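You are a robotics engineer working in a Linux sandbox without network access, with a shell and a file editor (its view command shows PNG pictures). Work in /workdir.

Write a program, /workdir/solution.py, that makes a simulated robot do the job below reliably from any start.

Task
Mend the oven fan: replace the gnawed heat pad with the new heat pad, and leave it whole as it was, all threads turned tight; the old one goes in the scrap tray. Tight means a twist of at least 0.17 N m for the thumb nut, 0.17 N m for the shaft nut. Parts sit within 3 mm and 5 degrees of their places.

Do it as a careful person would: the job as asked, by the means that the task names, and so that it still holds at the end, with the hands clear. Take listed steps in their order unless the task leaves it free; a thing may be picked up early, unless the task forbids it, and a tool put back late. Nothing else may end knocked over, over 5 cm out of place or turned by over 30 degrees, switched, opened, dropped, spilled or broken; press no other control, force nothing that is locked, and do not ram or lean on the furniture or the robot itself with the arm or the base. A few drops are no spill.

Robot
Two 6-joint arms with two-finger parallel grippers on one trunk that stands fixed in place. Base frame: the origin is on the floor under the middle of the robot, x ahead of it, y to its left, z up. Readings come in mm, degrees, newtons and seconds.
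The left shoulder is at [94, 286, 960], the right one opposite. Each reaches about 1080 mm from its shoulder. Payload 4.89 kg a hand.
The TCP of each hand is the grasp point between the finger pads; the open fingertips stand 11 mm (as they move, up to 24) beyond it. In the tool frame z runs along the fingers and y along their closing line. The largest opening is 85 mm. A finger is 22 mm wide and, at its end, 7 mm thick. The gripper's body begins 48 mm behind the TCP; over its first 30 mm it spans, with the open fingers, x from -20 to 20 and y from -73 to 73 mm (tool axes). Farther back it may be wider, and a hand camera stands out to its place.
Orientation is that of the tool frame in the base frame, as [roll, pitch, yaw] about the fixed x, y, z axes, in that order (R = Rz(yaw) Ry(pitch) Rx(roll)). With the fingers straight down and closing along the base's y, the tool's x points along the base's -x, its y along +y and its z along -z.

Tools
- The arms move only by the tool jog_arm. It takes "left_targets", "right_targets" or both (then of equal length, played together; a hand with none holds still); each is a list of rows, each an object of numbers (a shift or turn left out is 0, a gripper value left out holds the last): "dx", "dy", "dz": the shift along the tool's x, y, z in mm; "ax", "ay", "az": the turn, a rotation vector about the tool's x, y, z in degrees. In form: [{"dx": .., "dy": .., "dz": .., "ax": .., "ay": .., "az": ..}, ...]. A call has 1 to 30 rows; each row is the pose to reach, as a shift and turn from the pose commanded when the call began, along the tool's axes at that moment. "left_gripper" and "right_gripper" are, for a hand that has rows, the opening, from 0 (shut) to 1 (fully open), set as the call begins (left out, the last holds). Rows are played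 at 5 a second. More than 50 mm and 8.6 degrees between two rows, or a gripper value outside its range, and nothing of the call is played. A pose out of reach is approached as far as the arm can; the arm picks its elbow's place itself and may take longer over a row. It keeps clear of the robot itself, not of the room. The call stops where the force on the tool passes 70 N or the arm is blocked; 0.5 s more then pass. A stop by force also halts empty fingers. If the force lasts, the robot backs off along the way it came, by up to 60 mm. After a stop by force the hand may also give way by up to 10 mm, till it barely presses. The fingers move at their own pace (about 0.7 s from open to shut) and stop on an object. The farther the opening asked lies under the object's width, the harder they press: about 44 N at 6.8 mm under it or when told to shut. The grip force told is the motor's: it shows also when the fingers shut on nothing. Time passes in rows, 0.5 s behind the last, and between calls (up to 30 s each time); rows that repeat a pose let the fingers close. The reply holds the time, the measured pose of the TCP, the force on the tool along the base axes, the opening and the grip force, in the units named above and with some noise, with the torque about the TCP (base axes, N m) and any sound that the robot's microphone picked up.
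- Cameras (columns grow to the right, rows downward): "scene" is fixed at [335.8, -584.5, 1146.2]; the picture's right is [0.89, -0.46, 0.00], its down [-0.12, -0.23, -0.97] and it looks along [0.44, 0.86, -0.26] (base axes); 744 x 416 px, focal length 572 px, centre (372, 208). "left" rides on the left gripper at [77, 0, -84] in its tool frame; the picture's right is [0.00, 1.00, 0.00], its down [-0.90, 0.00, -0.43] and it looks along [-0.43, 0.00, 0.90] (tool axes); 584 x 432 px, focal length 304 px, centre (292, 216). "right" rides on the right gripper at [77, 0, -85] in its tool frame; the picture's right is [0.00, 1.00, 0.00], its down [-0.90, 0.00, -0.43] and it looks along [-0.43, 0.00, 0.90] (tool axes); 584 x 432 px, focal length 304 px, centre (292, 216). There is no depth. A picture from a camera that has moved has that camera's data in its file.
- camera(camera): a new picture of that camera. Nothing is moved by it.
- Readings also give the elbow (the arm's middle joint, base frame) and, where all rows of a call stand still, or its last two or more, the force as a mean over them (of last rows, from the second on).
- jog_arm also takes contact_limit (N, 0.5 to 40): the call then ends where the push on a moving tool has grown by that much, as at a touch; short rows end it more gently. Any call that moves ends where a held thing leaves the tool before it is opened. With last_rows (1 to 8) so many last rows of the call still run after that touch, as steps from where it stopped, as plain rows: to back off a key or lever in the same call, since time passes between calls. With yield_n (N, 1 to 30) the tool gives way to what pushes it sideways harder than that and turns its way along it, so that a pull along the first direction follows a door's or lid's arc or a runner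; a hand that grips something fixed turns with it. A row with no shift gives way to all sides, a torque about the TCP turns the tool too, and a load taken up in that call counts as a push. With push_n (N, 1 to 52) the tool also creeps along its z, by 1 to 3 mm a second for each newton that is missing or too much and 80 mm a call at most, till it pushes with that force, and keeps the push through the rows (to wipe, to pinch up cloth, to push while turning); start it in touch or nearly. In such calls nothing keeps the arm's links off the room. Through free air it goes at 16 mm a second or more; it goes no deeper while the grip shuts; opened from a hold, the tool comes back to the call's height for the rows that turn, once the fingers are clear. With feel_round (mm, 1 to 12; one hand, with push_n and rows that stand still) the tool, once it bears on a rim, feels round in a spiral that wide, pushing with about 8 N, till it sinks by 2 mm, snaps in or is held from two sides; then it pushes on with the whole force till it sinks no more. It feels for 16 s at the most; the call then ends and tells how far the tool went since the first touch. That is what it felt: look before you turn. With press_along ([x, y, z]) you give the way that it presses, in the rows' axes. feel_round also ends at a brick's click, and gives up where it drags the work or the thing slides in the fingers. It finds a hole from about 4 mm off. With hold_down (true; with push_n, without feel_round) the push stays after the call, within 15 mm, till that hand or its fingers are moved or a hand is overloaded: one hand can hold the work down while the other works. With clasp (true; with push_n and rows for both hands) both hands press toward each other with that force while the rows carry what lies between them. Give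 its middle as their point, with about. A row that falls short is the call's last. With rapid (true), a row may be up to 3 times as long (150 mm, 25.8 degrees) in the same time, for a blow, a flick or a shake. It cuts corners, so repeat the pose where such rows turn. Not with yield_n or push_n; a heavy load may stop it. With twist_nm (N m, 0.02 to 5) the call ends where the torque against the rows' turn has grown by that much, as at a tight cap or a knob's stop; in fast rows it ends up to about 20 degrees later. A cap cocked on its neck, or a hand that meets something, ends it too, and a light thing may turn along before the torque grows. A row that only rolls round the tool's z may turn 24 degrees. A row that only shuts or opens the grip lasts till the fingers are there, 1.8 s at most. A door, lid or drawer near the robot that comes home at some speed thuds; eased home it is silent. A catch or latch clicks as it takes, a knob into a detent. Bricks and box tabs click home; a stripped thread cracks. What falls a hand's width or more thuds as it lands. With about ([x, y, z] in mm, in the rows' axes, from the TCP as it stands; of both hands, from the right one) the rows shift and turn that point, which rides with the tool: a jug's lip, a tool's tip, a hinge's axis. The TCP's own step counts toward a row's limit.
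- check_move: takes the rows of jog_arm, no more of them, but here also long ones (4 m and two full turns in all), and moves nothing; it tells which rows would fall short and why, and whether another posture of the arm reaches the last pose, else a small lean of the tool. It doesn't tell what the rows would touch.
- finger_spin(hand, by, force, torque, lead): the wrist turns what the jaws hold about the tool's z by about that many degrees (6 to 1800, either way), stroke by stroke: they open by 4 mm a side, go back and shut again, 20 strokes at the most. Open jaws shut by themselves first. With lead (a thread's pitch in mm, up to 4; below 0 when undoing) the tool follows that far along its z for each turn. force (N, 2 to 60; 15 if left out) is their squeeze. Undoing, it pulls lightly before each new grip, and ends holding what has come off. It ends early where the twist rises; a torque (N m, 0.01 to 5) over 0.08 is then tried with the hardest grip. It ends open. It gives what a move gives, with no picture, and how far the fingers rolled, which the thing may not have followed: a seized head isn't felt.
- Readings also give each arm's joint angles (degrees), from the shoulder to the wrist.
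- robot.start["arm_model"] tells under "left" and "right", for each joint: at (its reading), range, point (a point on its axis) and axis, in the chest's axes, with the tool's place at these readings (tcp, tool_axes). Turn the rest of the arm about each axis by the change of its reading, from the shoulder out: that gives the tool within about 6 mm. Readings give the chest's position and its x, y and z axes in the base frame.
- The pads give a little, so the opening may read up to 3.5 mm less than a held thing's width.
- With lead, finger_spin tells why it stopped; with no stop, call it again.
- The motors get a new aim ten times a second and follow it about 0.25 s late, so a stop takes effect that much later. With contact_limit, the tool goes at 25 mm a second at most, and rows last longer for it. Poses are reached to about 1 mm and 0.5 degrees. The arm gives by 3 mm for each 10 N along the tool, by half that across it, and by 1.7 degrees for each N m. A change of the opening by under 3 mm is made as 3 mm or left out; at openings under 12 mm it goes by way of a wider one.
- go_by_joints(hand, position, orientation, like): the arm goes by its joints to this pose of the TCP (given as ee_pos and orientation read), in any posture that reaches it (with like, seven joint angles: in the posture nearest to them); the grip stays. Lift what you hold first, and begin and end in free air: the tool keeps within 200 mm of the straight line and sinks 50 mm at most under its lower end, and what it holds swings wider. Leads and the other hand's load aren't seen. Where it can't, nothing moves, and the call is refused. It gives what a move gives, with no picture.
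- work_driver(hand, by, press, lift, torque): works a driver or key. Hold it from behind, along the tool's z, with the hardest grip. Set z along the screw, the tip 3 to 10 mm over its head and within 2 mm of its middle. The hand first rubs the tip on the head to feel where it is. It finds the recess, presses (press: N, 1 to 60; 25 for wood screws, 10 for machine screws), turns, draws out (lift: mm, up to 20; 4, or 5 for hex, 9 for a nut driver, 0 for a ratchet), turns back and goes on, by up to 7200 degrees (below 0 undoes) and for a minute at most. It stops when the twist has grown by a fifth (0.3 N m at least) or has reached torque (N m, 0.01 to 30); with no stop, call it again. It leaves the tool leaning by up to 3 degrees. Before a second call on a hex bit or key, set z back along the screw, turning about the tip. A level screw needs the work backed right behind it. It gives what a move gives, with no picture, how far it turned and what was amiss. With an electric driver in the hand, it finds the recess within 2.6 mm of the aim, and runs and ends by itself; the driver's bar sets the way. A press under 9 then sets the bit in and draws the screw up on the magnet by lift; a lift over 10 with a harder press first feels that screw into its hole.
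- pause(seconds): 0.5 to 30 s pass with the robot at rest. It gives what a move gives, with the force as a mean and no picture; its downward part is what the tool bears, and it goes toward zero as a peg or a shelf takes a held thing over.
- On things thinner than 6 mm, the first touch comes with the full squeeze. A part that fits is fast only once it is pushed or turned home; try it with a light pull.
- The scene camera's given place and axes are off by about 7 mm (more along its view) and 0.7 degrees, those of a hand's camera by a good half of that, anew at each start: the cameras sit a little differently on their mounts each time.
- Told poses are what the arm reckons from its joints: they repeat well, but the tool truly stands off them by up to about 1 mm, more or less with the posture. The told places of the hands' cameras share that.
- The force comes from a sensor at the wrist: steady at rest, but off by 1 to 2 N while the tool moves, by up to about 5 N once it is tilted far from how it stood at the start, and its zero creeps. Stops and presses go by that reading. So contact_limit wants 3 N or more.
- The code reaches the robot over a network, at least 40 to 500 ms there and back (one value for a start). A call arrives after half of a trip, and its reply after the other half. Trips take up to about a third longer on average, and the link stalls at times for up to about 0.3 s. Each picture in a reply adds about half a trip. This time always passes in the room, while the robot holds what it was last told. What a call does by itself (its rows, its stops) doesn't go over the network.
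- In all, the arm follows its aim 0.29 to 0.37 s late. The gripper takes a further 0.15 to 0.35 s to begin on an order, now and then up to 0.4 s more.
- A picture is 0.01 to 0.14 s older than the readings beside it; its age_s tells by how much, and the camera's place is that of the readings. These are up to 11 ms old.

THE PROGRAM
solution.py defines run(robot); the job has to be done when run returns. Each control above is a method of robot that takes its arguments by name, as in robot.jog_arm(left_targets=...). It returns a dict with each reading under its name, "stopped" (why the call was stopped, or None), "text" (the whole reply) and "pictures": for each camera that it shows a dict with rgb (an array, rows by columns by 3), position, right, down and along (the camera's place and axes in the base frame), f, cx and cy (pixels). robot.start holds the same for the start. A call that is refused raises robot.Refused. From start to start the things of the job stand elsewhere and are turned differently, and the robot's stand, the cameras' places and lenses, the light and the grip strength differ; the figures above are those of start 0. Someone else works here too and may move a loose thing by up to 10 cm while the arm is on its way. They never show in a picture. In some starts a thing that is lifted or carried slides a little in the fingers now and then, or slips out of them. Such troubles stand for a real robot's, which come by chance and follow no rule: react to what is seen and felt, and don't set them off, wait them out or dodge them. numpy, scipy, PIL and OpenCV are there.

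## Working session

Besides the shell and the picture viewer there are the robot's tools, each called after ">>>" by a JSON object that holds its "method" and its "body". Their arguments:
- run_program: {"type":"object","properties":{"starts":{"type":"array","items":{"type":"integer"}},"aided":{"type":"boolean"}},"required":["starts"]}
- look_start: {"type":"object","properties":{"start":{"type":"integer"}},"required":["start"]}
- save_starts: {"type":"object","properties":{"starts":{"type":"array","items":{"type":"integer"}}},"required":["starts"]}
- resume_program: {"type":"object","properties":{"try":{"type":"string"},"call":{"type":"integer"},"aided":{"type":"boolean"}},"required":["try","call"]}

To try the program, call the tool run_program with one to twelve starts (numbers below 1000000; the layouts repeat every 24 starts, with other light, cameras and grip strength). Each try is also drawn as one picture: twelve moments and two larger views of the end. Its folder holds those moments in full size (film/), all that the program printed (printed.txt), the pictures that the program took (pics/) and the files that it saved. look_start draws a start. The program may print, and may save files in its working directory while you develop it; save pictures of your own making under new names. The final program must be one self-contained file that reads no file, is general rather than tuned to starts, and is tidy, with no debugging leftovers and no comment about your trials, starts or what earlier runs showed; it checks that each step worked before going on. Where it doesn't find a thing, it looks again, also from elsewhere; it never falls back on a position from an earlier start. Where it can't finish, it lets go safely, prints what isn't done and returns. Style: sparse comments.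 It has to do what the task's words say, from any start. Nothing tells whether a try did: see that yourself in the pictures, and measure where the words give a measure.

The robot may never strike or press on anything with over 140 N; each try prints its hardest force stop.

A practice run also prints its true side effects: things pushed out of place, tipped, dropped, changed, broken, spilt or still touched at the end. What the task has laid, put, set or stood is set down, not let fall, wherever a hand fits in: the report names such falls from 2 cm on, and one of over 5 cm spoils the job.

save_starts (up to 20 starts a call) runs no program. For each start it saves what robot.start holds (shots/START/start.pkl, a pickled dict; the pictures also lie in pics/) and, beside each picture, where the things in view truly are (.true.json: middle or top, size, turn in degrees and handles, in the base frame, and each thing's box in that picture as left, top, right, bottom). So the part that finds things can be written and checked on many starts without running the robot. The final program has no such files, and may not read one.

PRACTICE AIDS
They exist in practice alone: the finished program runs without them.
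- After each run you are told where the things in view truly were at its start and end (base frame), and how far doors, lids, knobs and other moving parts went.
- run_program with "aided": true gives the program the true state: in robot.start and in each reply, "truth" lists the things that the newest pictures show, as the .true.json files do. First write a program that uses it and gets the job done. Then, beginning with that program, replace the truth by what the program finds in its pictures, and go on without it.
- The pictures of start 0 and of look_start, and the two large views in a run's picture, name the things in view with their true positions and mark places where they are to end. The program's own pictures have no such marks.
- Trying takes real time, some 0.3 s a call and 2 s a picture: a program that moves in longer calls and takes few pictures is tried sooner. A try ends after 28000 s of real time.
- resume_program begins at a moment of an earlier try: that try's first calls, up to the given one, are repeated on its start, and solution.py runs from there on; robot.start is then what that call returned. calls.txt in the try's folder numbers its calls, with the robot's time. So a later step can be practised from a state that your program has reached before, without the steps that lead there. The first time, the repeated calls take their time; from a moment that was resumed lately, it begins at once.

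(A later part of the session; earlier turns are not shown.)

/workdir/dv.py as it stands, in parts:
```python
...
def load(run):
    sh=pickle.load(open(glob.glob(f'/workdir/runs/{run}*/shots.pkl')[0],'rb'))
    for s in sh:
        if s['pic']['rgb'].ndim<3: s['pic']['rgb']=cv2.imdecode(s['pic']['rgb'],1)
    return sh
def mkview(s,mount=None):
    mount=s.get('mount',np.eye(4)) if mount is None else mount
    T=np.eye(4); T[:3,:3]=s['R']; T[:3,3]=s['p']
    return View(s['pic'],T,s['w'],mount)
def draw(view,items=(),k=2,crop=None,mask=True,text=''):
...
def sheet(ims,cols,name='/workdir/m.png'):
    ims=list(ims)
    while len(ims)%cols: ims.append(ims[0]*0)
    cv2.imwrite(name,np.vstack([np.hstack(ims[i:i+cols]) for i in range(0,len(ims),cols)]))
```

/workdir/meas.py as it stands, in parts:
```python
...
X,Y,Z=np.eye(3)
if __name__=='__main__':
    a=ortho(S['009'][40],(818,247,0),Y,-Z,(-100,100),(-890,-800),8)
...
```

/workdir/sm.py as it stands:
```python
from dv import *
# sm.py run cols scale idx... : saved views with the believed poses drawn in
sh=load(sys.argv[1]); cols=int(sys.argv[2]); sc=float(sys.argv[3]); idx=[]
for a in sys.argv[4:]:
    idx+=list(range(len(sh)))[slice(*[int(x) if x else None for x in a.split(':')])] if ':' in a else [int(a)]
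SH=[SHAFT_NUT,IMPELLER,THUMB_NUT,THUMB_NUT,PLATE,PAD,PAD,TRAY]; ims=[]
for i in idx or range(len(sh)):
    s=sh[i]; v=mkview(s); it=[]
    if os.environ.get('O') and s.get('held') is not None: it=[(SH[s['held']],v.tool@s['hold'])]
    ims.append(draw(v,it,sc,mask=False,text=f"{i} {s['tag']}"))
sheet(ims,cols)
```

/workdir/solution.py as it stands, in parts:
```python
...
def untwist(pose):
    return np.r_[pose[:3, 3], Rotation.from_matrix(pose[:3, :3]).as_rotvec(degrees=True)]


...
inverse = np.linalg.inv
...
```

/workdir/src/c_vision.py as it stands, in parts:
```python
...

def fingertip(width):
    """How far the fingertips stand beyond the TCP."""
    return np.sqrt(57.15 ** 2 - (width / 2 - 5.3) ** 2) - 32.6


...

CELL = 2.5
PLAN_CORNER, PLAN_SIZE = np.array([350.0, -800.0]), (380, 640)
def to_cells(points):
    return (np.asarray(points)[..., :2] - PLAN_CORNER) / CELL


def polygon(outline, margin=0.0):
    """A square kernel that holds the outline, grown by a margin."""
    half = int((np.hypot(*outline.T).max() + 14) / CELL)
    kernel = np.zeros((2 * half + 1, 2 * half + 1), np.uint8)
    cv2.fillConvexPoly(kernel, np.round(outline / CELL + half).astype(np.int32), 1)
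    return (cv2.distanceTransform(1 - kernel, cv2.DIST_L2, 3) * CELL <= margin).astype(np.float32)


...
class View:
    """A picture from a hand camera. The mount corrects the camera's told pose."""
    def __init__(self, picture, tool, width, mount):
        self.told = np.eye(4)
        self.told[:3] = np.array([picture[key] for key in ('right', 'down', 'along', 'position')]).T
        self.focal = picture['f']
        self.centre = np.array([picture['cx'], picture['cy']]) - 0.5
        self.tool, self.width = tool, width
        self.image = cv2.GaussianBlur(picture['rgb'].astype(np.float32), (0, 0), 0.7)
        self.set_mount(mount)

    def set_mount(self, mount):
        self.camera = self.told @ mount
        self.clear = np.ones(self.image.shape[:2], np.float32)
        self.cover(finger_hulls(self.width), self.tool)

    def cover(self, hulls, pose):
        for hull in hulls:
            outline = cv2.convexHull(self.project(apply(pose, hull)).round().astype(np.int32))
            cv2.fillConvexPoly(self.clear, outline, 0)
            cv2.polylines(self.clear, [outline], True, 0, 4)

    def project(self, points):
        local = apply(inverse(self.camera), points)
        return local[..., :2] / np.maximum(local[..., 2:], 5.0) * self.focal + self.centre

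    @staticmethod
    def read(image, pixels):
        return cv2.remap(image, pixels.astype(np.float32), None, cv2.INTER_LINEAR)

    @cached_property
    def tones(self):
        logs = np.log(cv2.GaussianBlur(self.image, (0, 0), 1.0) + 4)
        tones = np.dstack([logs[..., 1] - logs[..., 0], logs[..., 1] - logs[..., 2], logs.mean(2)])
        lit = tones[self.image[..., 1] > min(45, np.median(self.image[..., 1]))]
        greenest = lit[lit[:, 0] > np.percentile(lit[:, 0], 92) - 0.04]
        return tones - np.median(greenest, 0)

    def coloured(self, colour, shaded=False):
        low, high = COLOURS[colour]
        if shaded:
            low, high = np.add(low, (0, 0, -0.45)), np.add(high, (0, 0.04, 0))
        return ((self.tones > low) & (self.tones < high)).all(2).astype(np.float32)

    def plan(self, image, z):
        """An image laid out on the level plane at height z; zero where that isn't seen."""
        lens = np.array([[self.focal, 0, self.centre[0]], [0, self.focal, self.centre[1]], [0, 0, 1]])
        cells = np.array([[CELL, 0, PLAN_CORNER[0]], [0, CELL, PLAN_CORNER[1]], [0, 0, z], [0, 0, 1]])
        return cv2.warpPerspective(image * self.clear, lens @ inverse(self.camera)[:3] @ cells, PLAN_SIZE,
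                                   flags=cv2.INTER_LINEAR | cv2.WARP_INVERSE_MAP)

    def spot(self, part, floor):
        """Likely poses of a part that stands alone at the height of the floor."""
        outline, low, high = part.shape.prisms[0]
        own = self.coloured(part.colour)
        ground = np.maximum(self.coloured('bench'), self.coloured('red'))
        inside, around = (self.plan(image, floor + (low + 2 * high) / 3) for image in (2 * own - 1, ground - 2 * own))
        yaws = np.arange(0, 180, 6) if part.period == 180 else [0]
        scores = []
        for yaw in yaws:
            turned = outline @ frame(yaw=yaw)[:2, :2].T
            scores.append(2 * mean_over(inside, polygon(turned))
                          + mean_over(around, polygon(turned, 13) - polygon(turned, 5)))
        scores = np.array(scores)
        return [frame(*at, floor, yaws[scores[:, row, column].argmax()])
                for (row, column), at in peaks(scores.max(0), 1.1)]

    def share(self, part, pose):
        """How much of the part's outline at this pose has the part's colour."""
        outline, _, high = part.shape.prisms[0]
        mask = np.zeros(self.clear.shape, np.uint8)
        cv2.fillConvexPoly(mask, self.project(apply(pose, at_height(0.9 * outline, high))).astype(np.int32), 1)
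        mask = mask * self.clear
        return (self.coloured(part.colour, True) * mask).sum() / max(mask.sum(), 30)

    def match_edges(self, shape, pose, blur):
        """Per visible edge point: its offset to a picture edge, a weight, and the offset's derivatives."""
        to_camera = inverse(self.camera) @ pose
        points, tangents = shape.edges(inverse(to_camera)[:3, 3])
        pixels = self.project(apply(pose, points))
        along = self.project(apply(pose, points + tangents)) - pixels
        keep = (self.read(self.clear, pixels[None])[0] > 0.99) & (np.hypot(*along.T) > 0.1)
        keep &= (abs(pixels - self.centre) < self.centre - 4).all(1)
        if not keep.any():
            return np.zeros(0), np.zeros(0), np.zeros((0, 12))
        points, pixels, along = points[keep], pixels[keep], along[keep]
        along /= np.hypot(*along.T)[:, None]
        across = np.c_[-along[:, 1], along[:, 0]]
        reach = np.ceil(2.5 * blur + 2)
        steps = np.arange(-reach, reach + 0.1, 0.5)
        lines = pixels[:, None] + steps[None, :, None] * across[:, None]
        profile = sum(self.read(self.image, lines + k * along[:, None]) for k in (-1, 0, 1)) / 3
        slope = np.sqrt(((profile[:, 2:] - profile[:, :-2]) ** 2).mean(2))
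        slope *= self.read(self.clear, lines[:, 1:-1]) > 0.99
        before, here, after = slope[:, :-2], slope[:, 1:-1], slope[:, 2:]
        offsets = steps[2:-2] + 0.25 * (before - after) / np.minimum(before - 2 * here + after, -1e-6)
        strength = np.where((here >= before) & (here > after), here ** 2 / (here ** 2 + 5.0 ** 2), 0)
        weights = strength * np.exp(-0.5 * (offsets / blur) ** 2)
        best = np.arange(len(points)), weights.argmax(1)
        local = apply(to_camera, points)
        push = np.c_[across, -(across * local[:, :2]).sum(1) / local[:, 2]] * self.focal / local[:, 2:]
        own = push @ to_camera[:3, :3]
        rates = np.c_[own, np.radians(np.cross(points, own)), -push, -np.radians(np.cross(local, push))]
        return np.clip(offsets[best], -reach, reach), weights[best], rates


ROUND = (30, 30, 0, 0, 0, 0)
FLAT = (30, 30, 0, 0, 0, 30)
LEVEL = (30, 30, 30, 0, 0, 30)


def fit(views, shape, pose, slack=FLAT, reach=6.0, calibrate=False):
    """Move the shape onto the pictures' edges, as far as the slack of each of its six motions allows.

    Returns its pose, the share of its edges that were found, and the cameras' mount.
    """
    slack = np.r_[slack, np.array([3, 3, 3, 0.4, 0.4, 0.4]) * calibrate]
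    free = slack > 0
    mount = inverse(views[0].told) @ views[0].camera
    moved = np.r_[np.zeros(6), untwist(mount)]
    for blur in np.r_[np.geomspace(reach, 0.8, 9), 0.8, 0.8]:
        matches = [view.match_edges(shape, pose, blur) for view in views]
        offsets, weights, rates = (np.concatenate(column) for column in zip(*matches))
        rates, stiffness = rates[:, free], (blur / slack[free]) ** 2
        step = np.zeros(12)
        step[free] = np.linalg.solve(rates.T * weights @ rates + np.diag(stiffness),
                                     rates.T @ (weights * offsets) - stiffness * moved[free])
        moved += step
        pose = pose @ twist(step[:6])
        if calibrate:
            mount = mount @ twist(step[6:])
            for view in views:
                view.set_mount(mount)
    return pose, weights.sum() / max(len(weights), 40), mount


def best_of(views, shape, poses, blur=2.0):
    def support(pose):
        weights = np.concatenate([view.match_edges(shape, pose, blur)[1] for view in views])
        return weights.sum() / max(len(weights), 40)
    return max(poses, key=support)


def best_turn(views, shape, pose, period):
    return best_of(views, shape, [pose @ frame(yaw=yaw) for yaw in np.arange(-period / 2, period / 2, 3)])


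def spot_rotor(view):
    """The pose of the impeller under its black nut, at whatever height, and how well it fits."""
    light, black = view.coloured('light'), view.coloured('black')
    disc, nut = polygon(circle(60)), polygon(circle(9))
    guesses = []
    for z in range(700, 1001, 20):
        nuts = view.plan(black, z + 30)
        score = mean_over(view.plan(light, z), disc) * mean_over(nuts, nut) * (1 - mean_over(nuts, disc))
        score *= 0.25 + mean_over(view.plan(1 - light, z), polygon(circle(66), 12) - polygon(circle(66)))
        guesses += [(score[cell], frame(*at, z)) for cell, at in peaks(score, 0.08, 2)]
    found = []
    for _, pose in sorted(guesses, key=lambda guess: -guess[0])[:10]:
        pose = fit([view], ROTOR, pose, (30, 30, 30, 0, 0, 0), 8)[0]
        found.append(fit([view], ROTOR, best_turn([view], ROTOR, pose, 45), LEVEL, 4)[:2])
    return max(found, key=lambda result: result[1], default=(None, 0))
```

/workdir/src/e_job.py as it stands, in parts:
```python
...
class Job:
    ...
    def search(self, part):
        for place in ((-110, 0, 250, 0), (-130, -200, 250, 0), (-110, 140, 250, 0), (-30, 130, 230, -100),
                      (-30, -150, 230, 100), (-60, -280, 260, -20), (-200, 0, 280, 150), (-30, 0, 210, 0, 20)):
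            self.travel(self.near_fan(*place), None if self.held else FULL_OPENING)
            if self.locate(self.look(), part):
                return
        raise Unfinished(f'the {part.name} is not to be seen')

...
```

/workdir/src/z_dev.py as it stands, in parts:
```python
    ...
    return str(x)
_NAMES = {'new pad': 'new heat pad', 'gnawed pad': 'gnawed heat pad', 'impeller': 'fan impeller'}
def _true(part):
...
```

View /workdir/runs/019_start7/film.png

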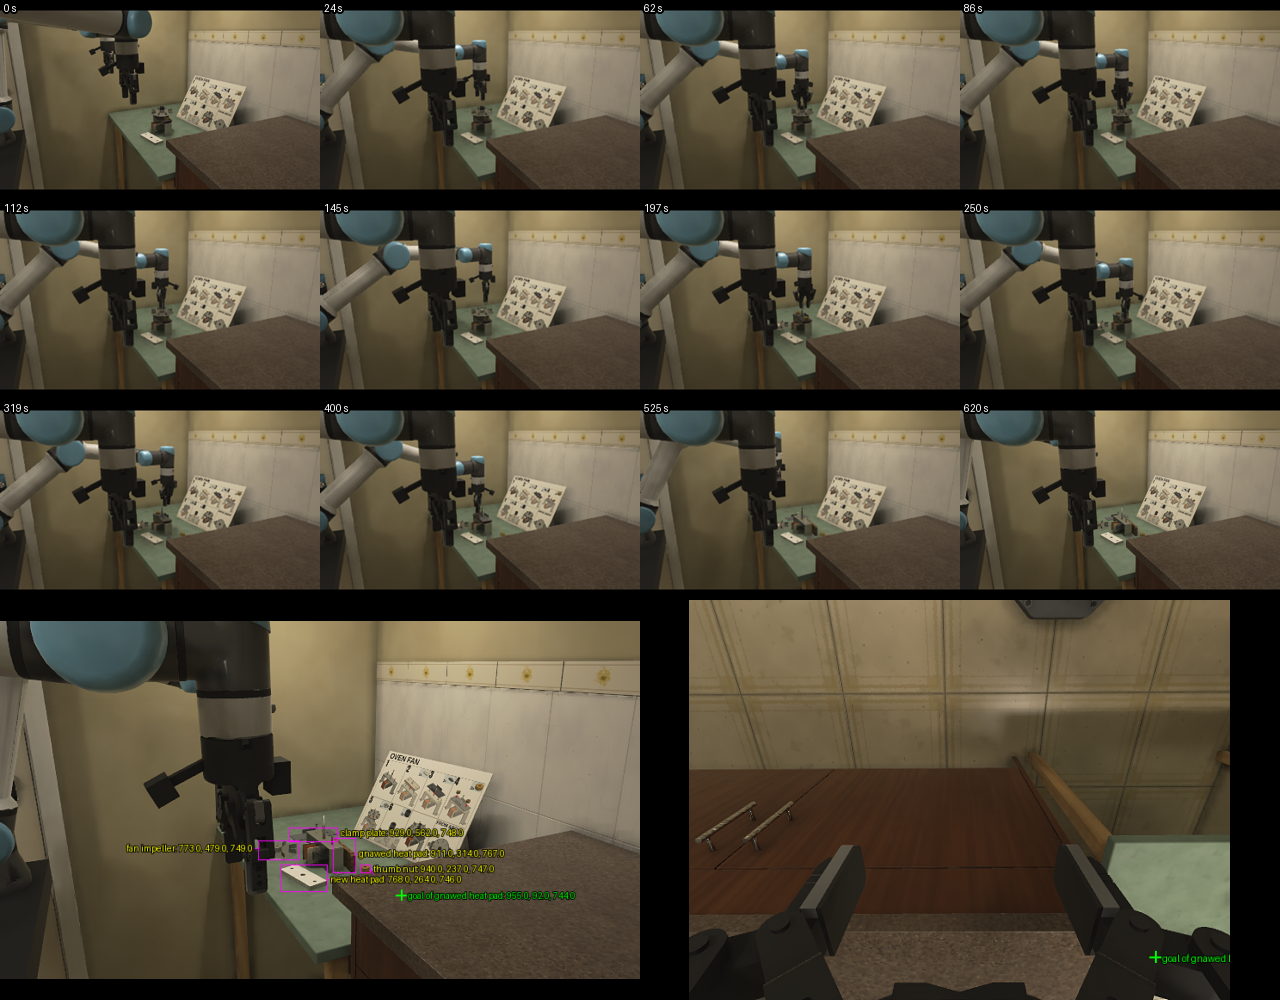

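```bash
cd /workdir; python sm.py 020_start19 3 1 43:48 64:69 28 30; python - <<'E'
import json
d=json.load(open('/workdir/start0/pics/000_left.json')); print(d)
import pickle,glob
s=pickle.load(open(glob.glob('/workdir/shots/*/start.pkl')[0],'rb'))
print(s['arm_model']['left'])
print(s['arm_model']['right'])
print(s['left_joint angles'])
E
```

```text
{'position': [467.2, 404.5, 1236.3], 'right': [0.0015, 1.0, 0.0001], 'down': [0.9019, -0.0014, 0.4319], 'along': [0.4319, -0.0006, -0.9019], 'f': 304.2, 'cx': 292.0, 'cy': 216.0, 'age_s': 0.041}
{'at': [19.77, 10.7, 0.01, 82.42, 93.12, 89.98, 19.75], 'range': [[-170.0, 170.0], [-95.0, 112.0], [0.0, 0.0], [2.0, 164.0], [-66.0, 273.0], [-170.0, 170.0], [-175.0, 175.0]], 'point': [[60.0, 420.0, 0.0], [13.3, 290.1, 0.0], [13.3, 290.1, 0.0], [131.9, 386.7, 417.6], [500.2, 254.4, 396.3], [457.3, 134.8, 396.3], [551.4, 101.0, 296.3]], 'axis': [[0.0, 0.0, -1.0], [0.3382, 0.9411, 0.0], [0.0, 0.0, 0.0], [0.3382, 0.9411, 0.0], [-0.3382, -0.9411, 0.0], [0.9411, -0.3382, 0.0001], [0.0, 0.0004, 1.0]], 'slides': [False, False, False, False, False, False, False], 'tcp': [551.4, 100.9, 154.3], 'tool_axes': [[-1.0, 0.0003, 0.0], [0.0003, 1.0, -0.0004], [0.0, -0.0004, -1.0]]}
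{'at': [-8.06, 13.03, 0.0, 86.56, 99.58, 90.0, -8.02], 'range': [[-170.0, 170.0], [-95.0, 112.0], [0.0, 0.0], [2.0, 164.0], [-66.0, 273.0], [-170.0, 170.0], [-175.0, 175.0]], 'point': [[60.0, -420.0, 0.0], [79.3, -283.4, 0.0], [79.3, -283.4, 0.0], [155.8, -426.5, 414.1], [538.5, -480.7, 348.8], [556.3, -354.9, 348.8], [655.3, -368.9, 248.8]], 'axis': [[0.0, 0.0, 1.0], [0.1401, 0.9901, 0.0], [0.0, 0.0, 0.0], [0.1401, 0.9901, 0.0], [-0.1401, -0.9901, 0.0], [-0.9901, 0.1401, 0.0], [0.0, 0.0, -1.0]], 'slides': [False, False, False, False, False, False, False], 'tcp': [655.3, -368.9, 106.8], 'tool_axes': [[-1.0, 0.0006, 0.0], [0.0006, 1.0, 0.0], [0.0, 0.0, -1.0]]}
[19.8, 10.7, 0.0, 82.4, 93.1, 90.0, 19.7]
```

View /workdir/m.png

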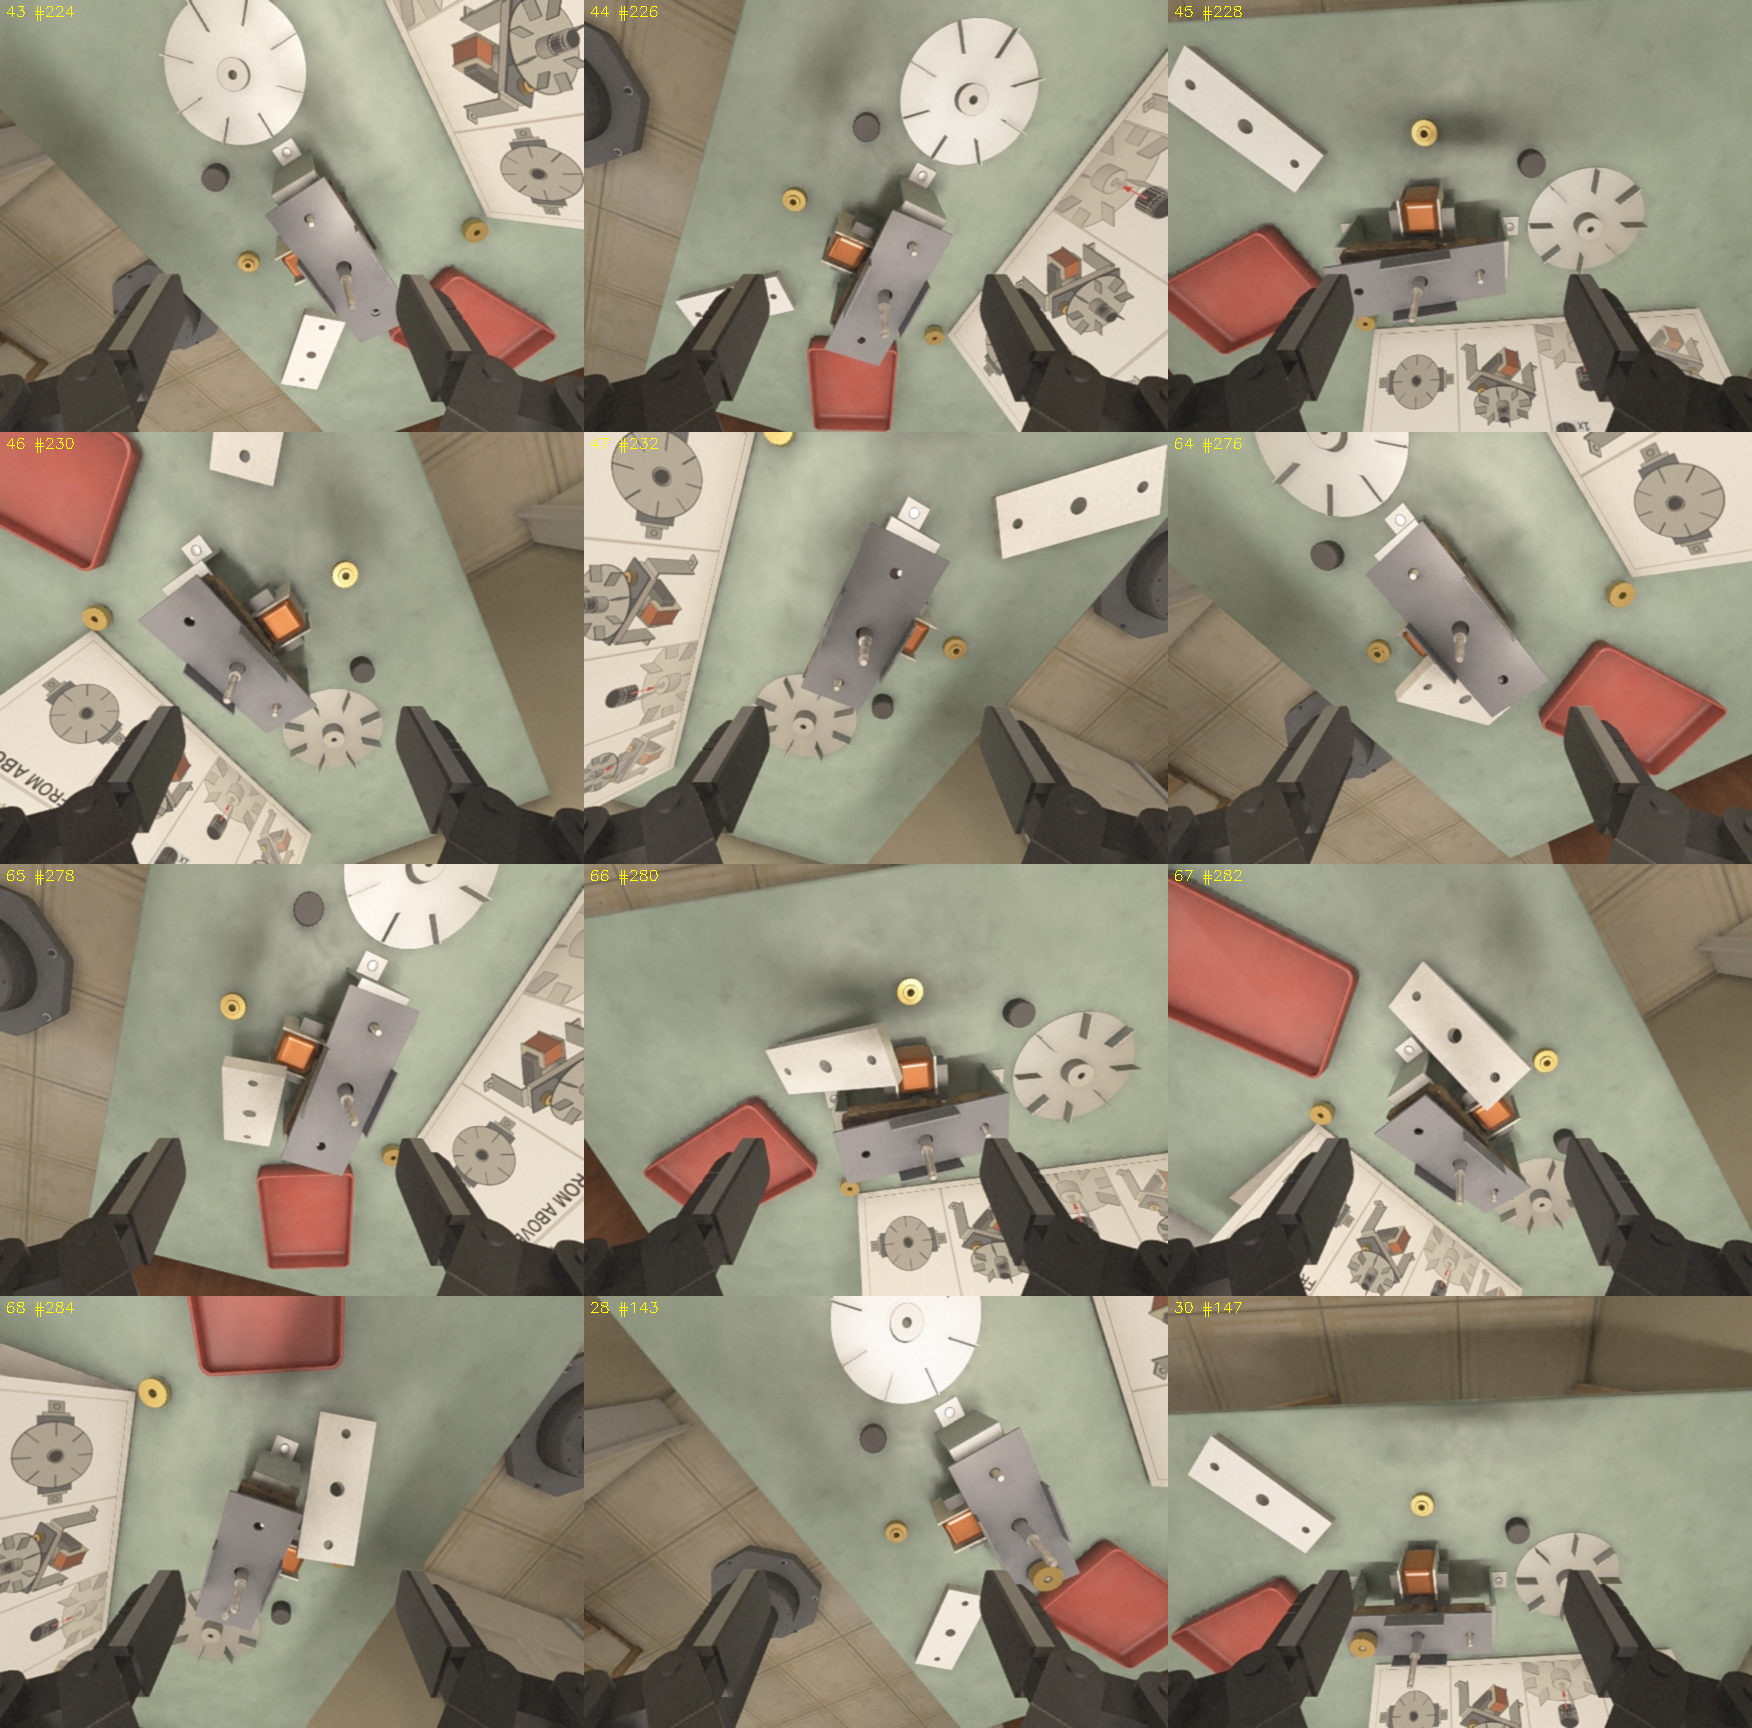

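```bash
cd /workdir; cat runs/0{19,20}*/moves.txt | grep -oE "[0-9]\.[0-9] [a-z][a-z ].*$" | sed -E 's/^[0-9.]+ //; s/[0-9]+(\.[0-9]+)?/N/g' | sort | uniq -c | sort -rn | head -30 | cut -c1-420; grep -h -m2 -B1 -A1 "out of reach" runs/020*/moves.txt | cut -c1-520 | head -12; grep -h -m2 -B1 -A1 "hardest press" runs/020*/moves.txt | cut -c1-420 | head -8
```

```text
     95 stopped in row N (left hand): the force on the tool changed by as much as was asked; the commanded pose now lies on the row's line, as far along as the tool got
     31 hardest press of base, trunk or arm so far: N N
     15 stopped in row N (left hand): the torque grew by the amount asked; the commanded pose is now the measured one
      8 left hand out of reach, approached as far as the arm can: row N (row N: joint N at its end (N is at the shoulder); short by N mm and N degrees)
      6 heard: thud
      3 stopped in row N (right hand): the force on the tool changed by as much as was asked; the commanded pose now lies on the row's line, as far along as the tool got
      3 stopped in row N (left hand): the held thing left the tool; the commanded pose is now the measured one
      2 the left tool went since the first touch: [-N, N, -N] | stopped in row N (left hand): it sank and bears again, or is held from two sides; the commanded pose is now the measured one
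      2 stopped in row N (left hand): the force on the tool passed its limit at N N (the readings are from after the stop); the commanded pose is now the measured one
      1 the left tool went since the first touch: [-N, -N, -N] | stopped in row N (left hand): it sank and bears again, or is held from two sides; the commanded pose is now the measured one
      1 the left forearm leant on something, up to N N
      1 right hand out of reach, approached as far as the arm can: row N (row N: joint N at its end (N is at the shoulder); short by N mm and N degrees) | the right forearm leant on something, up to N N | hardest press of base, trunk or arm so far: N N | stopped in row N (right hand): the arm was blocked (forearm on something outside); the commanded pose is now the measured one
      1 right hand out of reach, approached as far as the arm can: row N (row N: joint N at its end (N is at the shoulder); short by N mm and N degrees)
  243.6 #105 jog_arm n=12 [ -1.38  17.6   -4.37  -0.15  -0.15 -85.32] {'left_gripper': 0.8941176470588236} [868.1, 297.4, 923.0] [-179.9, -0.3, -90.1] [0.0, 0.2, -0.1] [-0.02, 0.0, 0.04] 76.4 
  247.6 #107 jog_arm n=25 [  11.48 -203.2    70.72   -6.31  -42.61  153.39] {'left_gripper': 0.8941176470588236} [925.7, 293.8, 904.4] [171.5, 0.4, -136.4] [0.4, 0.8, 0.3] [-0.16, 0.04, 0.06] 76.8 left hand out of reach, approached as far as the arm can: row 9 (row 9: joint 3 at its end (1 is at the shoulder); short by 10.0 mm and 7.0 degrees)
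--
  240.8 #112 jog_arm n=13 [-313.58 -104.15  150.23  -10.98  -15.61   65.11] {'left_gripper': 0.8941176470588236} [1024.3, 236.5, 841.2] [162.9, 6.5, 100.4] [-2.0, -0.2, 3.4] [0.08, -0.04, 0.11] 76.8 
  243.7 #114 jog_arm n=26 [ -22.89   14.39    7.14    9.4     1.62 -161.09] {'left_gripper': 0.8941176470588236} [1023.8, 235.8, 839.7] [165.6, 5.8, 113.5] [-0.9, -1.8, 1.7] [0.06, 0.02, 0.02] 76.5 left hand out of reach, approached as far as the arm can: row 4 (row 4: joint 3 at its end (1 is at the shoulder); short by 3.0 mm and 7.0 degrees)
--
  151.3 #66 jog_arm n=5 [   0.25   -0.35 -130.02    0.     -0.     -0.  ] {'left_gripper': 1.0} [941.1, 405.1, 960.7] [-179.6, -0.1, -90.2] [0.5, 0.4, -0.7] [-0.03, 0.04, -0.03] 85.2 
  153.6 #67 jog_arm n=22 [-35.07 -21.18   0.05  -6.08  -5.7  157.92] {'left_gripper': 1.0} [944.7, 414.1, 960.3] [179.2, -0.7, -131.9] [0.0, -0.6, 0.3] [0.08, -0.04, 0.0] 85.2 left hand out of reach, approached as far as the arm can: row 7 (row 7: joint 3 at its end (1 is at the shoulder); short by 3.0 mm and 4.0 degrees)
--
  149.3 #66 jog_arm n=6 [  -0.53    0.27 -153.07    0.     -0.     -0.  ] {'left_gripper': 1.0} [912.5, 214.5, 960.6] [-180.0, 0.1, -43.2] [0.5, 0.2, 0.3] [-0.03, 0.06, -0.04] 85.2 
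  152.7 #67 jog_arm n=22 [  0.47 -33.14   0.    -3.1   -3.95 162.18] {'left_gripper': 1.0} [922.3, 226.6, 959.5] [178.9, -0.8, -124.3] [0.2, -0.1, 0.2] [-0.01, 0.01, 0.01] 85.2 left hand out of reach, approached as far as the arm can: row 12 (row 12: joint 3 at its end (1 is at the shoulder); short by 3.0 mm and 4.0 degrees)
--
  232.4 #111 jog_arm n=6 [   6.3   -46.84 -150.17    0.07   -0.2    19.39] {'right_gripper': 1.0} [790.0, -158.8, 989.6] [179.8, 0.0, -160.5] [-0.2, 0.4, -0.1] [-0.05, -0.02, -0.01] 85.1 
  238.6 #113 jog_arm n=29 [-388.91 -135.47  150.58   27.72  -75.73  -22.43] {'right_gripper': 0.8941176470588236} [1054.1, -164.0, 894.7] [-120.0, 67.2, -110.2] [1.9, 2.0, 0.6] [-0.03, 0.17, -0.21] 76.3 right hand out of reach, approached as far as the arm can: row 15 (row 15: joint 3 at its end (1 is at the shoulder); short by 10.0 mm and 3.0 degrees) | the right forearm leant on something, up to 84 N | hardest pres
  239.7 #114 jog_arm n=2 [-27.66 -10.07  -5.81  -0.    -0.     0.  ] {} [1054.1, -164.4, 924.6] [-120.1, 67.2, -110.2] [2.0, 1.5, 0.3] [-0.02, 0.14, -0.16] 76.3 hardest press of base, trunk or arm so far: 83 N
  243.8 #115 jog_arm n=17 [  21.79   76.15 -147.45  -37.61   69.54  -14.07] {'right_gripper': 0.8705882352941177} [892.9, -122.1, 907.8] [179.9, 0.2, -135.4] [0.4, 0.2, 0.3] [-0.01, 0.07, 0.0] 73.3 hardest press of base, trunk or arm so far: 83 N
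```

```bash
cd /workdir; cat > t8.py <<'E'
from dv import *
ims=[]
for run,idx,c in (('020_start18',range(13,18),(931,346,753)),('020_start18',range(34,39),(746,195,752)),('020_start19',range(28,33),(810,352,747)),('020_start15',range(13,18),(863,222,857))):
    sh=load(run)
    for i in idx:
        v=mkview(sh[i]); u=v.project(np.array(c,float))
        im=cv2.getRectSubPix(sh[i]['pic']['rgb'][:,:,::-1].copy(),(60,60),tuple(map(float,u)))
        im=cv2.resize(im,None,fx=5,fy=5,interpolation=cv2.INTER_CUBIC); ims.append(np.clip((im/255)**0.6*300,0,255).astype('uint8'))
sheet(ims,5)
E
python t8.py
```

```text
(no output)
```

View /workdir/m.png

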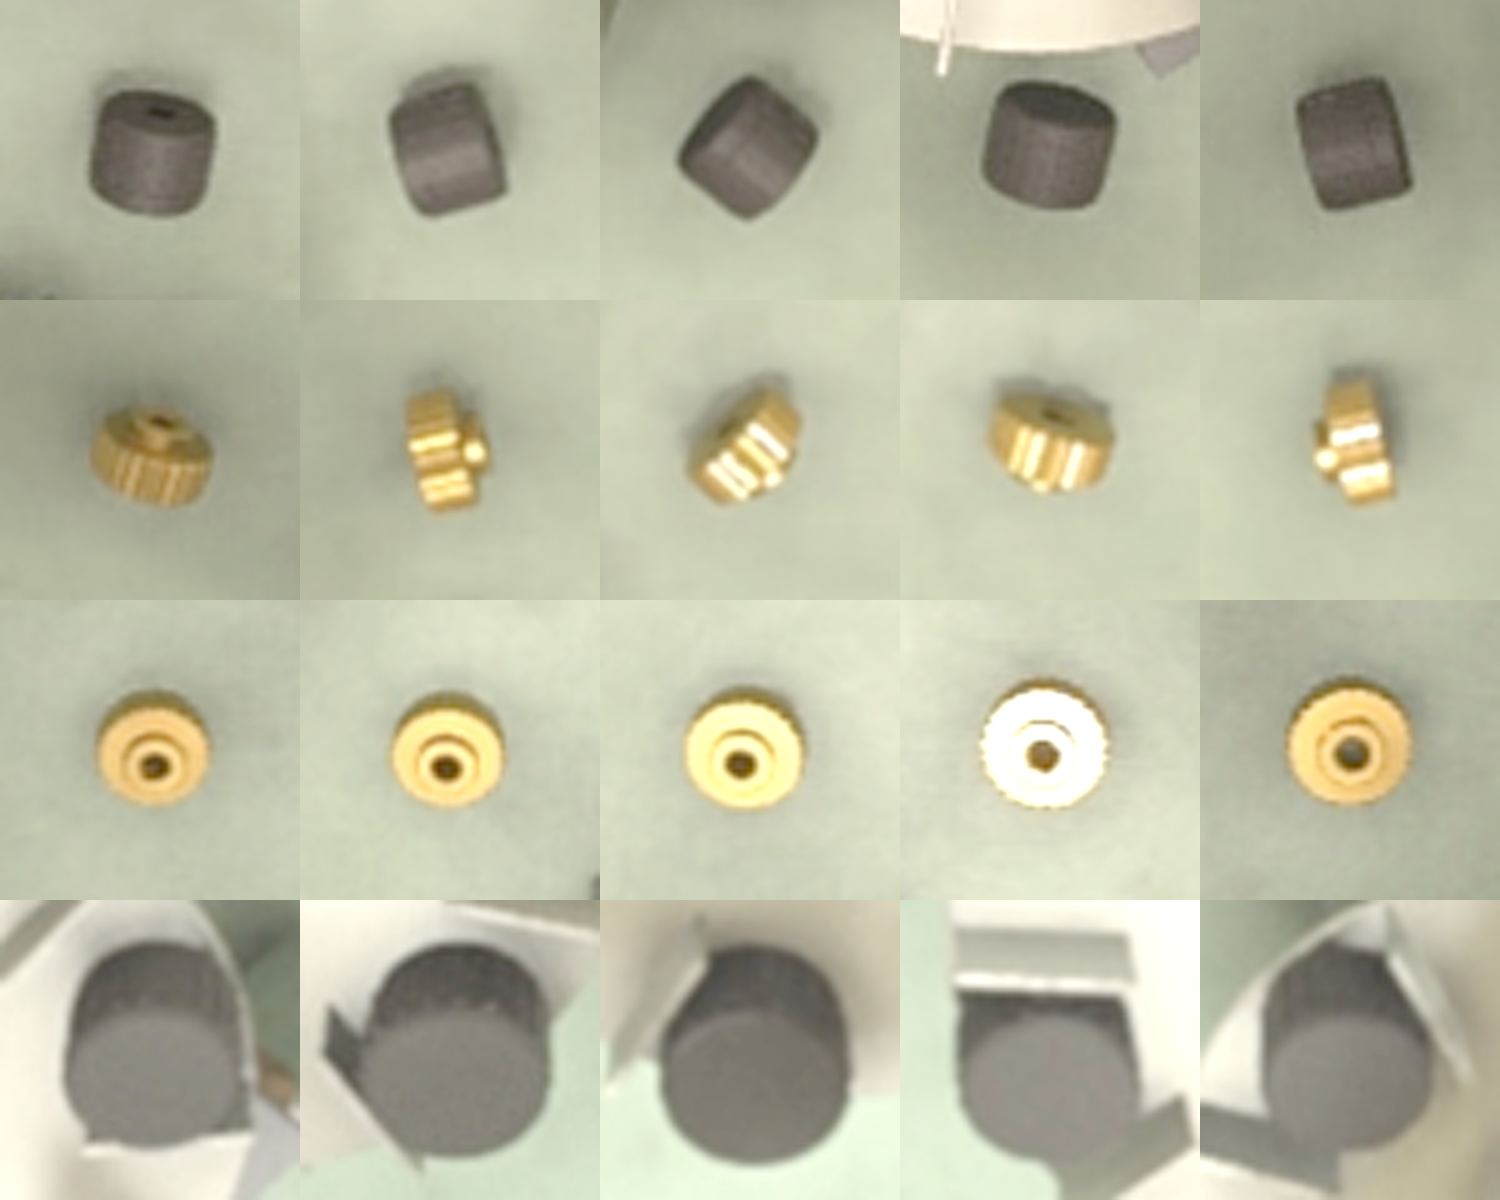

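```bash
cd /workdir; cp -r src src_v1; cat > src/a_geometry.py <<'E'
"""Replace the heat pad of the oven fan. Lengths are in mm, angles in degrees."""
from dataclasses import dataclass
from functools import cache, cached_property, partial
from itertools import combinations, product

import cv2
import numpy as np
from numpy.linalg import inv as inverse, norm
from scipy.spatial.transform import Rotation

UP = np.array([0.0, 0.0, 1.0])


class Unfinished(Exception):
    pass


class Slipped(Exception):
    pass


# Geometry

def frame(x=0.0, y=0.0, z=0.0, yaw=0.0, pitch=0.0, roll=0.0):
    pose = np.eye(4)
    pose[:3, :3] = Rotation.from_euler('xyz', [roll, pitch, yaw], degrees=True).as_matrix()
    pose[:3, 3] = x, y, z
    return pose


def twist(step):
    """The pose of a shift followed by a rotation vector."""
    pose = np.eye(4)
    pose[:3] = np.c_[Rotation.from_rotvec(step[3:], degrees=True).as_matrix(), step[:3]]
    return pose


def step_between(start, end):
    pose = inverse(start) @ end
    return np.r_[pose[:3, 3], Rotation.from_matrix(pose[:3, :3]).as_rotvec(degrees=True)]


def turn_between(a, b):
    """The shortest rotation vector that takes one direction to another."""
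    axis = np.cross(a, b)
    return np.degrees(np.arctan2(norm(axis), a @ b)) * axis / max(norm(axis), 1e-12)


def pointing_down(x=0.0, y=0.0, z=0.0, yaw=0.0, lean=0.0):
    return frame(x, y, z, yaw, 180 - lean)


def apply(pose, points):
    return points @ pose[:3, :3].T + pose[:3, 3]


def shifted(pose, by):
    pose = pose.copy()
    pose[:3, 3] += by
    return pose


def raised(pose, by):
    return shifted(pose, by * UP)


def backed(tool, by):
    return shifted(tool, -by * tool[:3, 2])


def turned(pose, turn, pivot):
    return twist(np.r_[pivot, turn]) @ shifted(pose, -pivot)


def yaw_of(pose):
    return np.degrees(np.arctan2(-pose[0, 1], pose[1, 1]))


def tilt_of(pose):
    return np.degrees(np.arccos(np.clip(pose[2, 2], -1, 1)))


def lean_of(tool):
    return 180 - tilt_of(tool)


def apart(a, b):
    return norm(a[:2, 3] - b[:2, 3])


def wrap(angle, period=360):
    return (angle + period / 2) % period - period / 2


def ridge(heights):
    """The indices at which a string stretched over the heights bends."""
    corners = [0]
    while corners[-1] < len(heights) - 1:
        rises = heights[corners[-1] + 1:] - heights[corners[-1]]
        slopes = rises / np.arange(1, len(rises) + 1)
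        corners.append(corners[-1] + 1 + np.flatnonzero(slopes > slopes.max() - 0.2)[-1])
    return corners


def cheapest(options, extra_cost, limit):
    """The best of the (cost, option) pairs once an extra cost is added, or None if all pass the limit."""
    best = None
    for cost, option in sorted(options, key=lambda pair: pair[0]):
        if cost >= limit:
            break
        cost += extra_cost(option)
        if cost < limit:
            best, limit = option, cost
    return best


def circle(radius, x=0.0):
    angles = np.linspace(0, 2 * np.pi, int(np.clip(3.5 * radius, 16, 96)), endpoint=False)
    return np.c_[x + radius * np.cos(angles), radius * np.sin(angles)]


def rectangle(length, width, x=0.0, y=0.0, yaw=0.0):
    corners = np.array([[1, 1], [-1, 1], [-1, -1], [1, -1]]) * [length / 2, width / 2] + [x, y]
    return corners @ frame(yaw=yaw)[:2, :2].T


def at_height(outline, z):
    return np.c_[outline, np.full(len(outline), float(z))]


def sides(outline, z):
    return list(zip(at_height(outline, z), at_height(np.roll(outline, -1, 0), z)))


def sample(lines):
    """Points and tangents along the lines."""
    samples = [np.zeros((0, 6))]
    for start, end in lines:
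        length = norm(end - start)
        if length > 1.0:
            count = max(1, round(length / 3.5))
            points = start + np.outer((np.arange(count) + 0.5) / count, end - start)
            samples.append(np.c_[points, np.tile((end - start) / length, (count, 1))])
    return np.vstack(samples)


class Shape:
    """Convex prisms (outline, low, high), the main one first, and flat marks (outline, height) such as holes."""

    def __init__(self, prisms, marks=()):
        self.prisms, self.marks = list(prisms), list(marks)
        self.planes, self.hulls, lines = [], [], []
        for outline, low, high in self.prisms:
            runs = np.roll(outline, -1, 0) - outline
            normals = np.c_[runs[:, 1], -runs[:, 0]] / norm(runs, axis=1)[:, None]
            walls = np.c_[at_height(normals, 0), -(normals * outline).sum(1)]
            self.planes.append(np.vstack([walls, [0, 0, 1, -high], [0, 0, -1, low]]))
            self.hulls.append(np.vstack([at_height(outline, low), at_height(outline, high)]))
            lines += sides(outline, low) + sides(outline, high)
            if len(outline) == 4:
                lines += zip(at_height(outline, low), at_height(outline, high))
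        self.samples = sample(lines + [side for mark in self.marks for side in sides(*mark)])
        self.corners = np.vstack(self.hulls)
        outline, low, high = self.prisms[0]
        self.middle = (low + high) / 2 * UP
        rim = sample(sides(outline, low) + sides(outline, high))[:, :3]
        self.rim = rim[np.linspace(0, len(rim), 48, endpoint=False).astype(int)] - self.middle

    def under(self, other, x=0.0, z=0.0):
        """This shape with another one standing on it."""
        return Shape(self.prisms + [(o + [x, 0], a + z, b + z) for o, a, b in other.prisms],
                     self.marks + [(o + [x, 0], a + z) for o, a in other.marks])

    def hides(self, points, eye):
        hidden = np.zeros(len(points), bool)
        for planes in self.planes:
            height = points @ planes[:, :3].T + planes[:, 3] + 0.25
            rate = (eye - points) @ planes[:, :3].T + 1e-9
            enter = np.where(rate < 0, -height / rate, 0).max(1)
            leave = np.where(rate > 0, -height / rate, 1).min(1)
            hidden |= enter < leave
        return hidden

    def edges(self, eye):
        """Points and tangents of the edges that show from the eye."""
        flanks = []
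        for (outline, low, high), planes in zip(self.prisms, self.planes):
            if len(outline) > 4:
                facing = planes[:-2, :3] @ eye + planes[:-2, 3] > 0
                rim = outline[facing != np.roll(facing, 1)]
                flanks += zip(at_height(rim, low), at_height(rim, high))
        samples = np.vstack([self.samples, sample(flanks)])
        samples = samples[~self.hides(samples[:, :3], eye)]
        return samples[:, :3], samples[:, 3:]

    def distance(self, points):
        return np.min([(points @ p[:, :3].T + p[:, 3]).max(1) for p in self.planes], axis=0)

    def lowest(self, pose):
        return apply(pose, self.corners)[:, 2].min()

    def standing(self, pose, floor):
        return raised(pose, floor - self.lowest(pose))

    def flipped(self, pose):
        return pose @ frame(*2 * self.middle, pitch=180)

    def settled(self, pose, floor):
        """The pose laid on the floor with the nearest of its sides."""
        axis = abs(pose[2, :3]).argmax()
        turn = turn_between(pose[:3, axis] * np.sign(pose[2, axis]), UP)
        return self.standing(turned(pose, turn, apply(pose, self.middle)), floor)
E
cat > src/b_parts.py <<'E'


# The hand

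FULL_OPENING = 85.0
MAX_LEAN = 76.0


def fingertip(width):
    """How far the fingertips stand beyond the TCP."""
    return np.sqrt(57.15 ** 2 - (width / 2 - 5.3) ** 2) - 32.6


def finger_hulls(width):
    inner, tip = width / 2, fingertip(width)
    pads = [(11, inner + y, tip + z) for y in (0, 8) for z in (0, -38)]
    backs = [(9, inner + 7, tip - 3), (9, inner + 13, tip - 6), (13, inner + 7, tip - 42), (13, inner + 20, tip - 42)]
    links = [(19, inner + 1, tip - 42), (14, inner + 20, tip - 38), (14, inner + 36, tip - 54),
             (20, 0, -72), (20, 73, -70)]
    return [np.array([(sx * x, sy * y, z) for x, y, z in corners for sx in (-1, 1)])
            for corners in (pads, backs, links) for sy in (-1, 1)]


@cache
def hand_balls(width):
    """The fingers, the body, the camera and the wrist as balls (x, y, z, radius) in the tool's frame."""
    points = np.vstack([np.linspace(a, b, 5) for hull in finger_hulls(width) for a, b in combinations(hull, 2)])
    points = points[np.unique((points / (7, 7, 11)).round(), axis=0, return_index=True)[1]]
    points = np.vstack([points, *finger_hulls(width)])
    return np.vstack([np.c_[points, np.zeros(len(points))],
                      [(x, y, -54, 6) for x in (-14, 14) for y in np.linspace(-67, 67, 11)],
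                      [(x, y, -78, 14) for x in (50, 70, 90) for y in (-16, 0, 16)],
                      np.c_[at_height(circle(34)[::8], -92), np.full(12, 14)],
                      [(0, 0, -135, 52), (0, 0, -185, 55), (0, 0, -242, 62)]])


def placed(pose, balls):
    return np.c_[apply(pose, balls[:, :3]), balls[:, 3]]


def underside(balls):
    return (balls[:, 2] - balls[:, 3]).min()


def attitude(shape, tool, width):
    """How a shape can be stood at height 0 by a tool at this pose in its frame: as upright as the hand allows."""
    hand, turn = placed(tool, hand_balls(round(width))), turn_between(tool[:3, 2], -UP)
    for share in np.linspace(0, 1, int(norm(turn) / 4) + 2):
        pose = shape.standing(twist(np.r_[0, 0, 0, share * turn]), 0)
        if lean_of(pose @ tool) < MAX_LEAN and underside(placed(pose, hand)) > 1.2:
            return pose
    return None


@dataclass
class Grasp:
    tool: np.ndarray        # in the part's frame
    width: float
    opening: float


# The parts, each with its origin in the middle of its underside

STUD = 52.0
STUD_TOP, SHAFT_TOP = 99.0, 140.0
PITCH, THREAD = 1.0, 6.0


def bores(middle, outer, z):
    return [(circle(outer, -STUD), z), (circle(middle), z), (circle(outer, STUD), z)]


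PAD = Shape([(rectangle(135.8, 53.9), 0, 12.8)], bores(6.9, 4.45, 12.8))
PLATE = Shape([(rectangle(147.6, 55.8), 0, 2.8)] + [(rectangle(55.6, 1.8, y=y), 2.8, 15.8) for y in (-27, 27)],
              bores(6.55, 4.25, 2.8) + bores(6.55, 4.25, 0))
THUMB_NUT = Shape([(circle(12.3), 4.3, 13.5), (circle(7), 0, 4.3)], [(circle(3.6), 13.6), (circle(3.6), 0)])
IMPELLER = Shape([(circle(63.6), 0, 1.2), (circle(13.3), 1.2, 18)]
                 + [(rectangle(25, 1, x=50.6, yaw=a), 1.2, 14.6) for a in range(0, 360, 45)],
                 [(circle(3.6), 18)])
SHAFT_NUT = Shape([(circle(12.7), 0.5, 17.2)])
TRAY = Shape([(rectangle(178, 118), 0, 25)])
TRAY_WALLS = Shape([(rectangle(178, 118), 0, 3)] + [(rectangle(178, 4, y=y), 0, 25) for y in (-57, 57)]
                   + [(rectangle(4, 118, x=x), 0, 25) for x in (-87, 87)])
ROTOR = IMPELLER.under(SHAFT_NUT, z=18)
CLAMP = PLATE.under(THUMB_NUT, -STUD, 3).under(THUMB_NUT, STUD, 3)
COIL = Shape([(rectangle(34, 32, y=45), 0, 58)])
BRACKET = Shape([(rectangle(162, 44), 65, 69.5), (rectangle(58, 60), 0, 46), (rectangle(30, 30), 46, 65),
                 (circle(3.5), 69.5, SHAFT_TOP), *COIL.prisms]
                + [prism for side in (-1, 1) for prism in ((circle(3, side * STUD), 69.5, STUD_TOP),
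                                                           (rectangle(6, 44, x=side * 78), 0, 65),
                                                           (rectangle(18, 22, x=side * 89), 0, 8))])

# Bounds on log(G/R), log(G/B) and log brightness, all taken relative to the bench top.
COLOURS = {
    'bench': ((-0.055, -0.07, -1.3), (0.1, 0.12, 0.3)),
    'white': ((-0.22, -0.3, 0.1), (0.05, 0.03, 2)),
    'light': ((-0.2, -0.25, -0.45), (-0.06, 0.04, 2)),
    'grey': ((-0.2, -0.25, -1.1), (-0.06, 0.0, 0.4)),
    'black': ((-0.25, -0.2, -3), (-0.06, 0.08, -0.42)),
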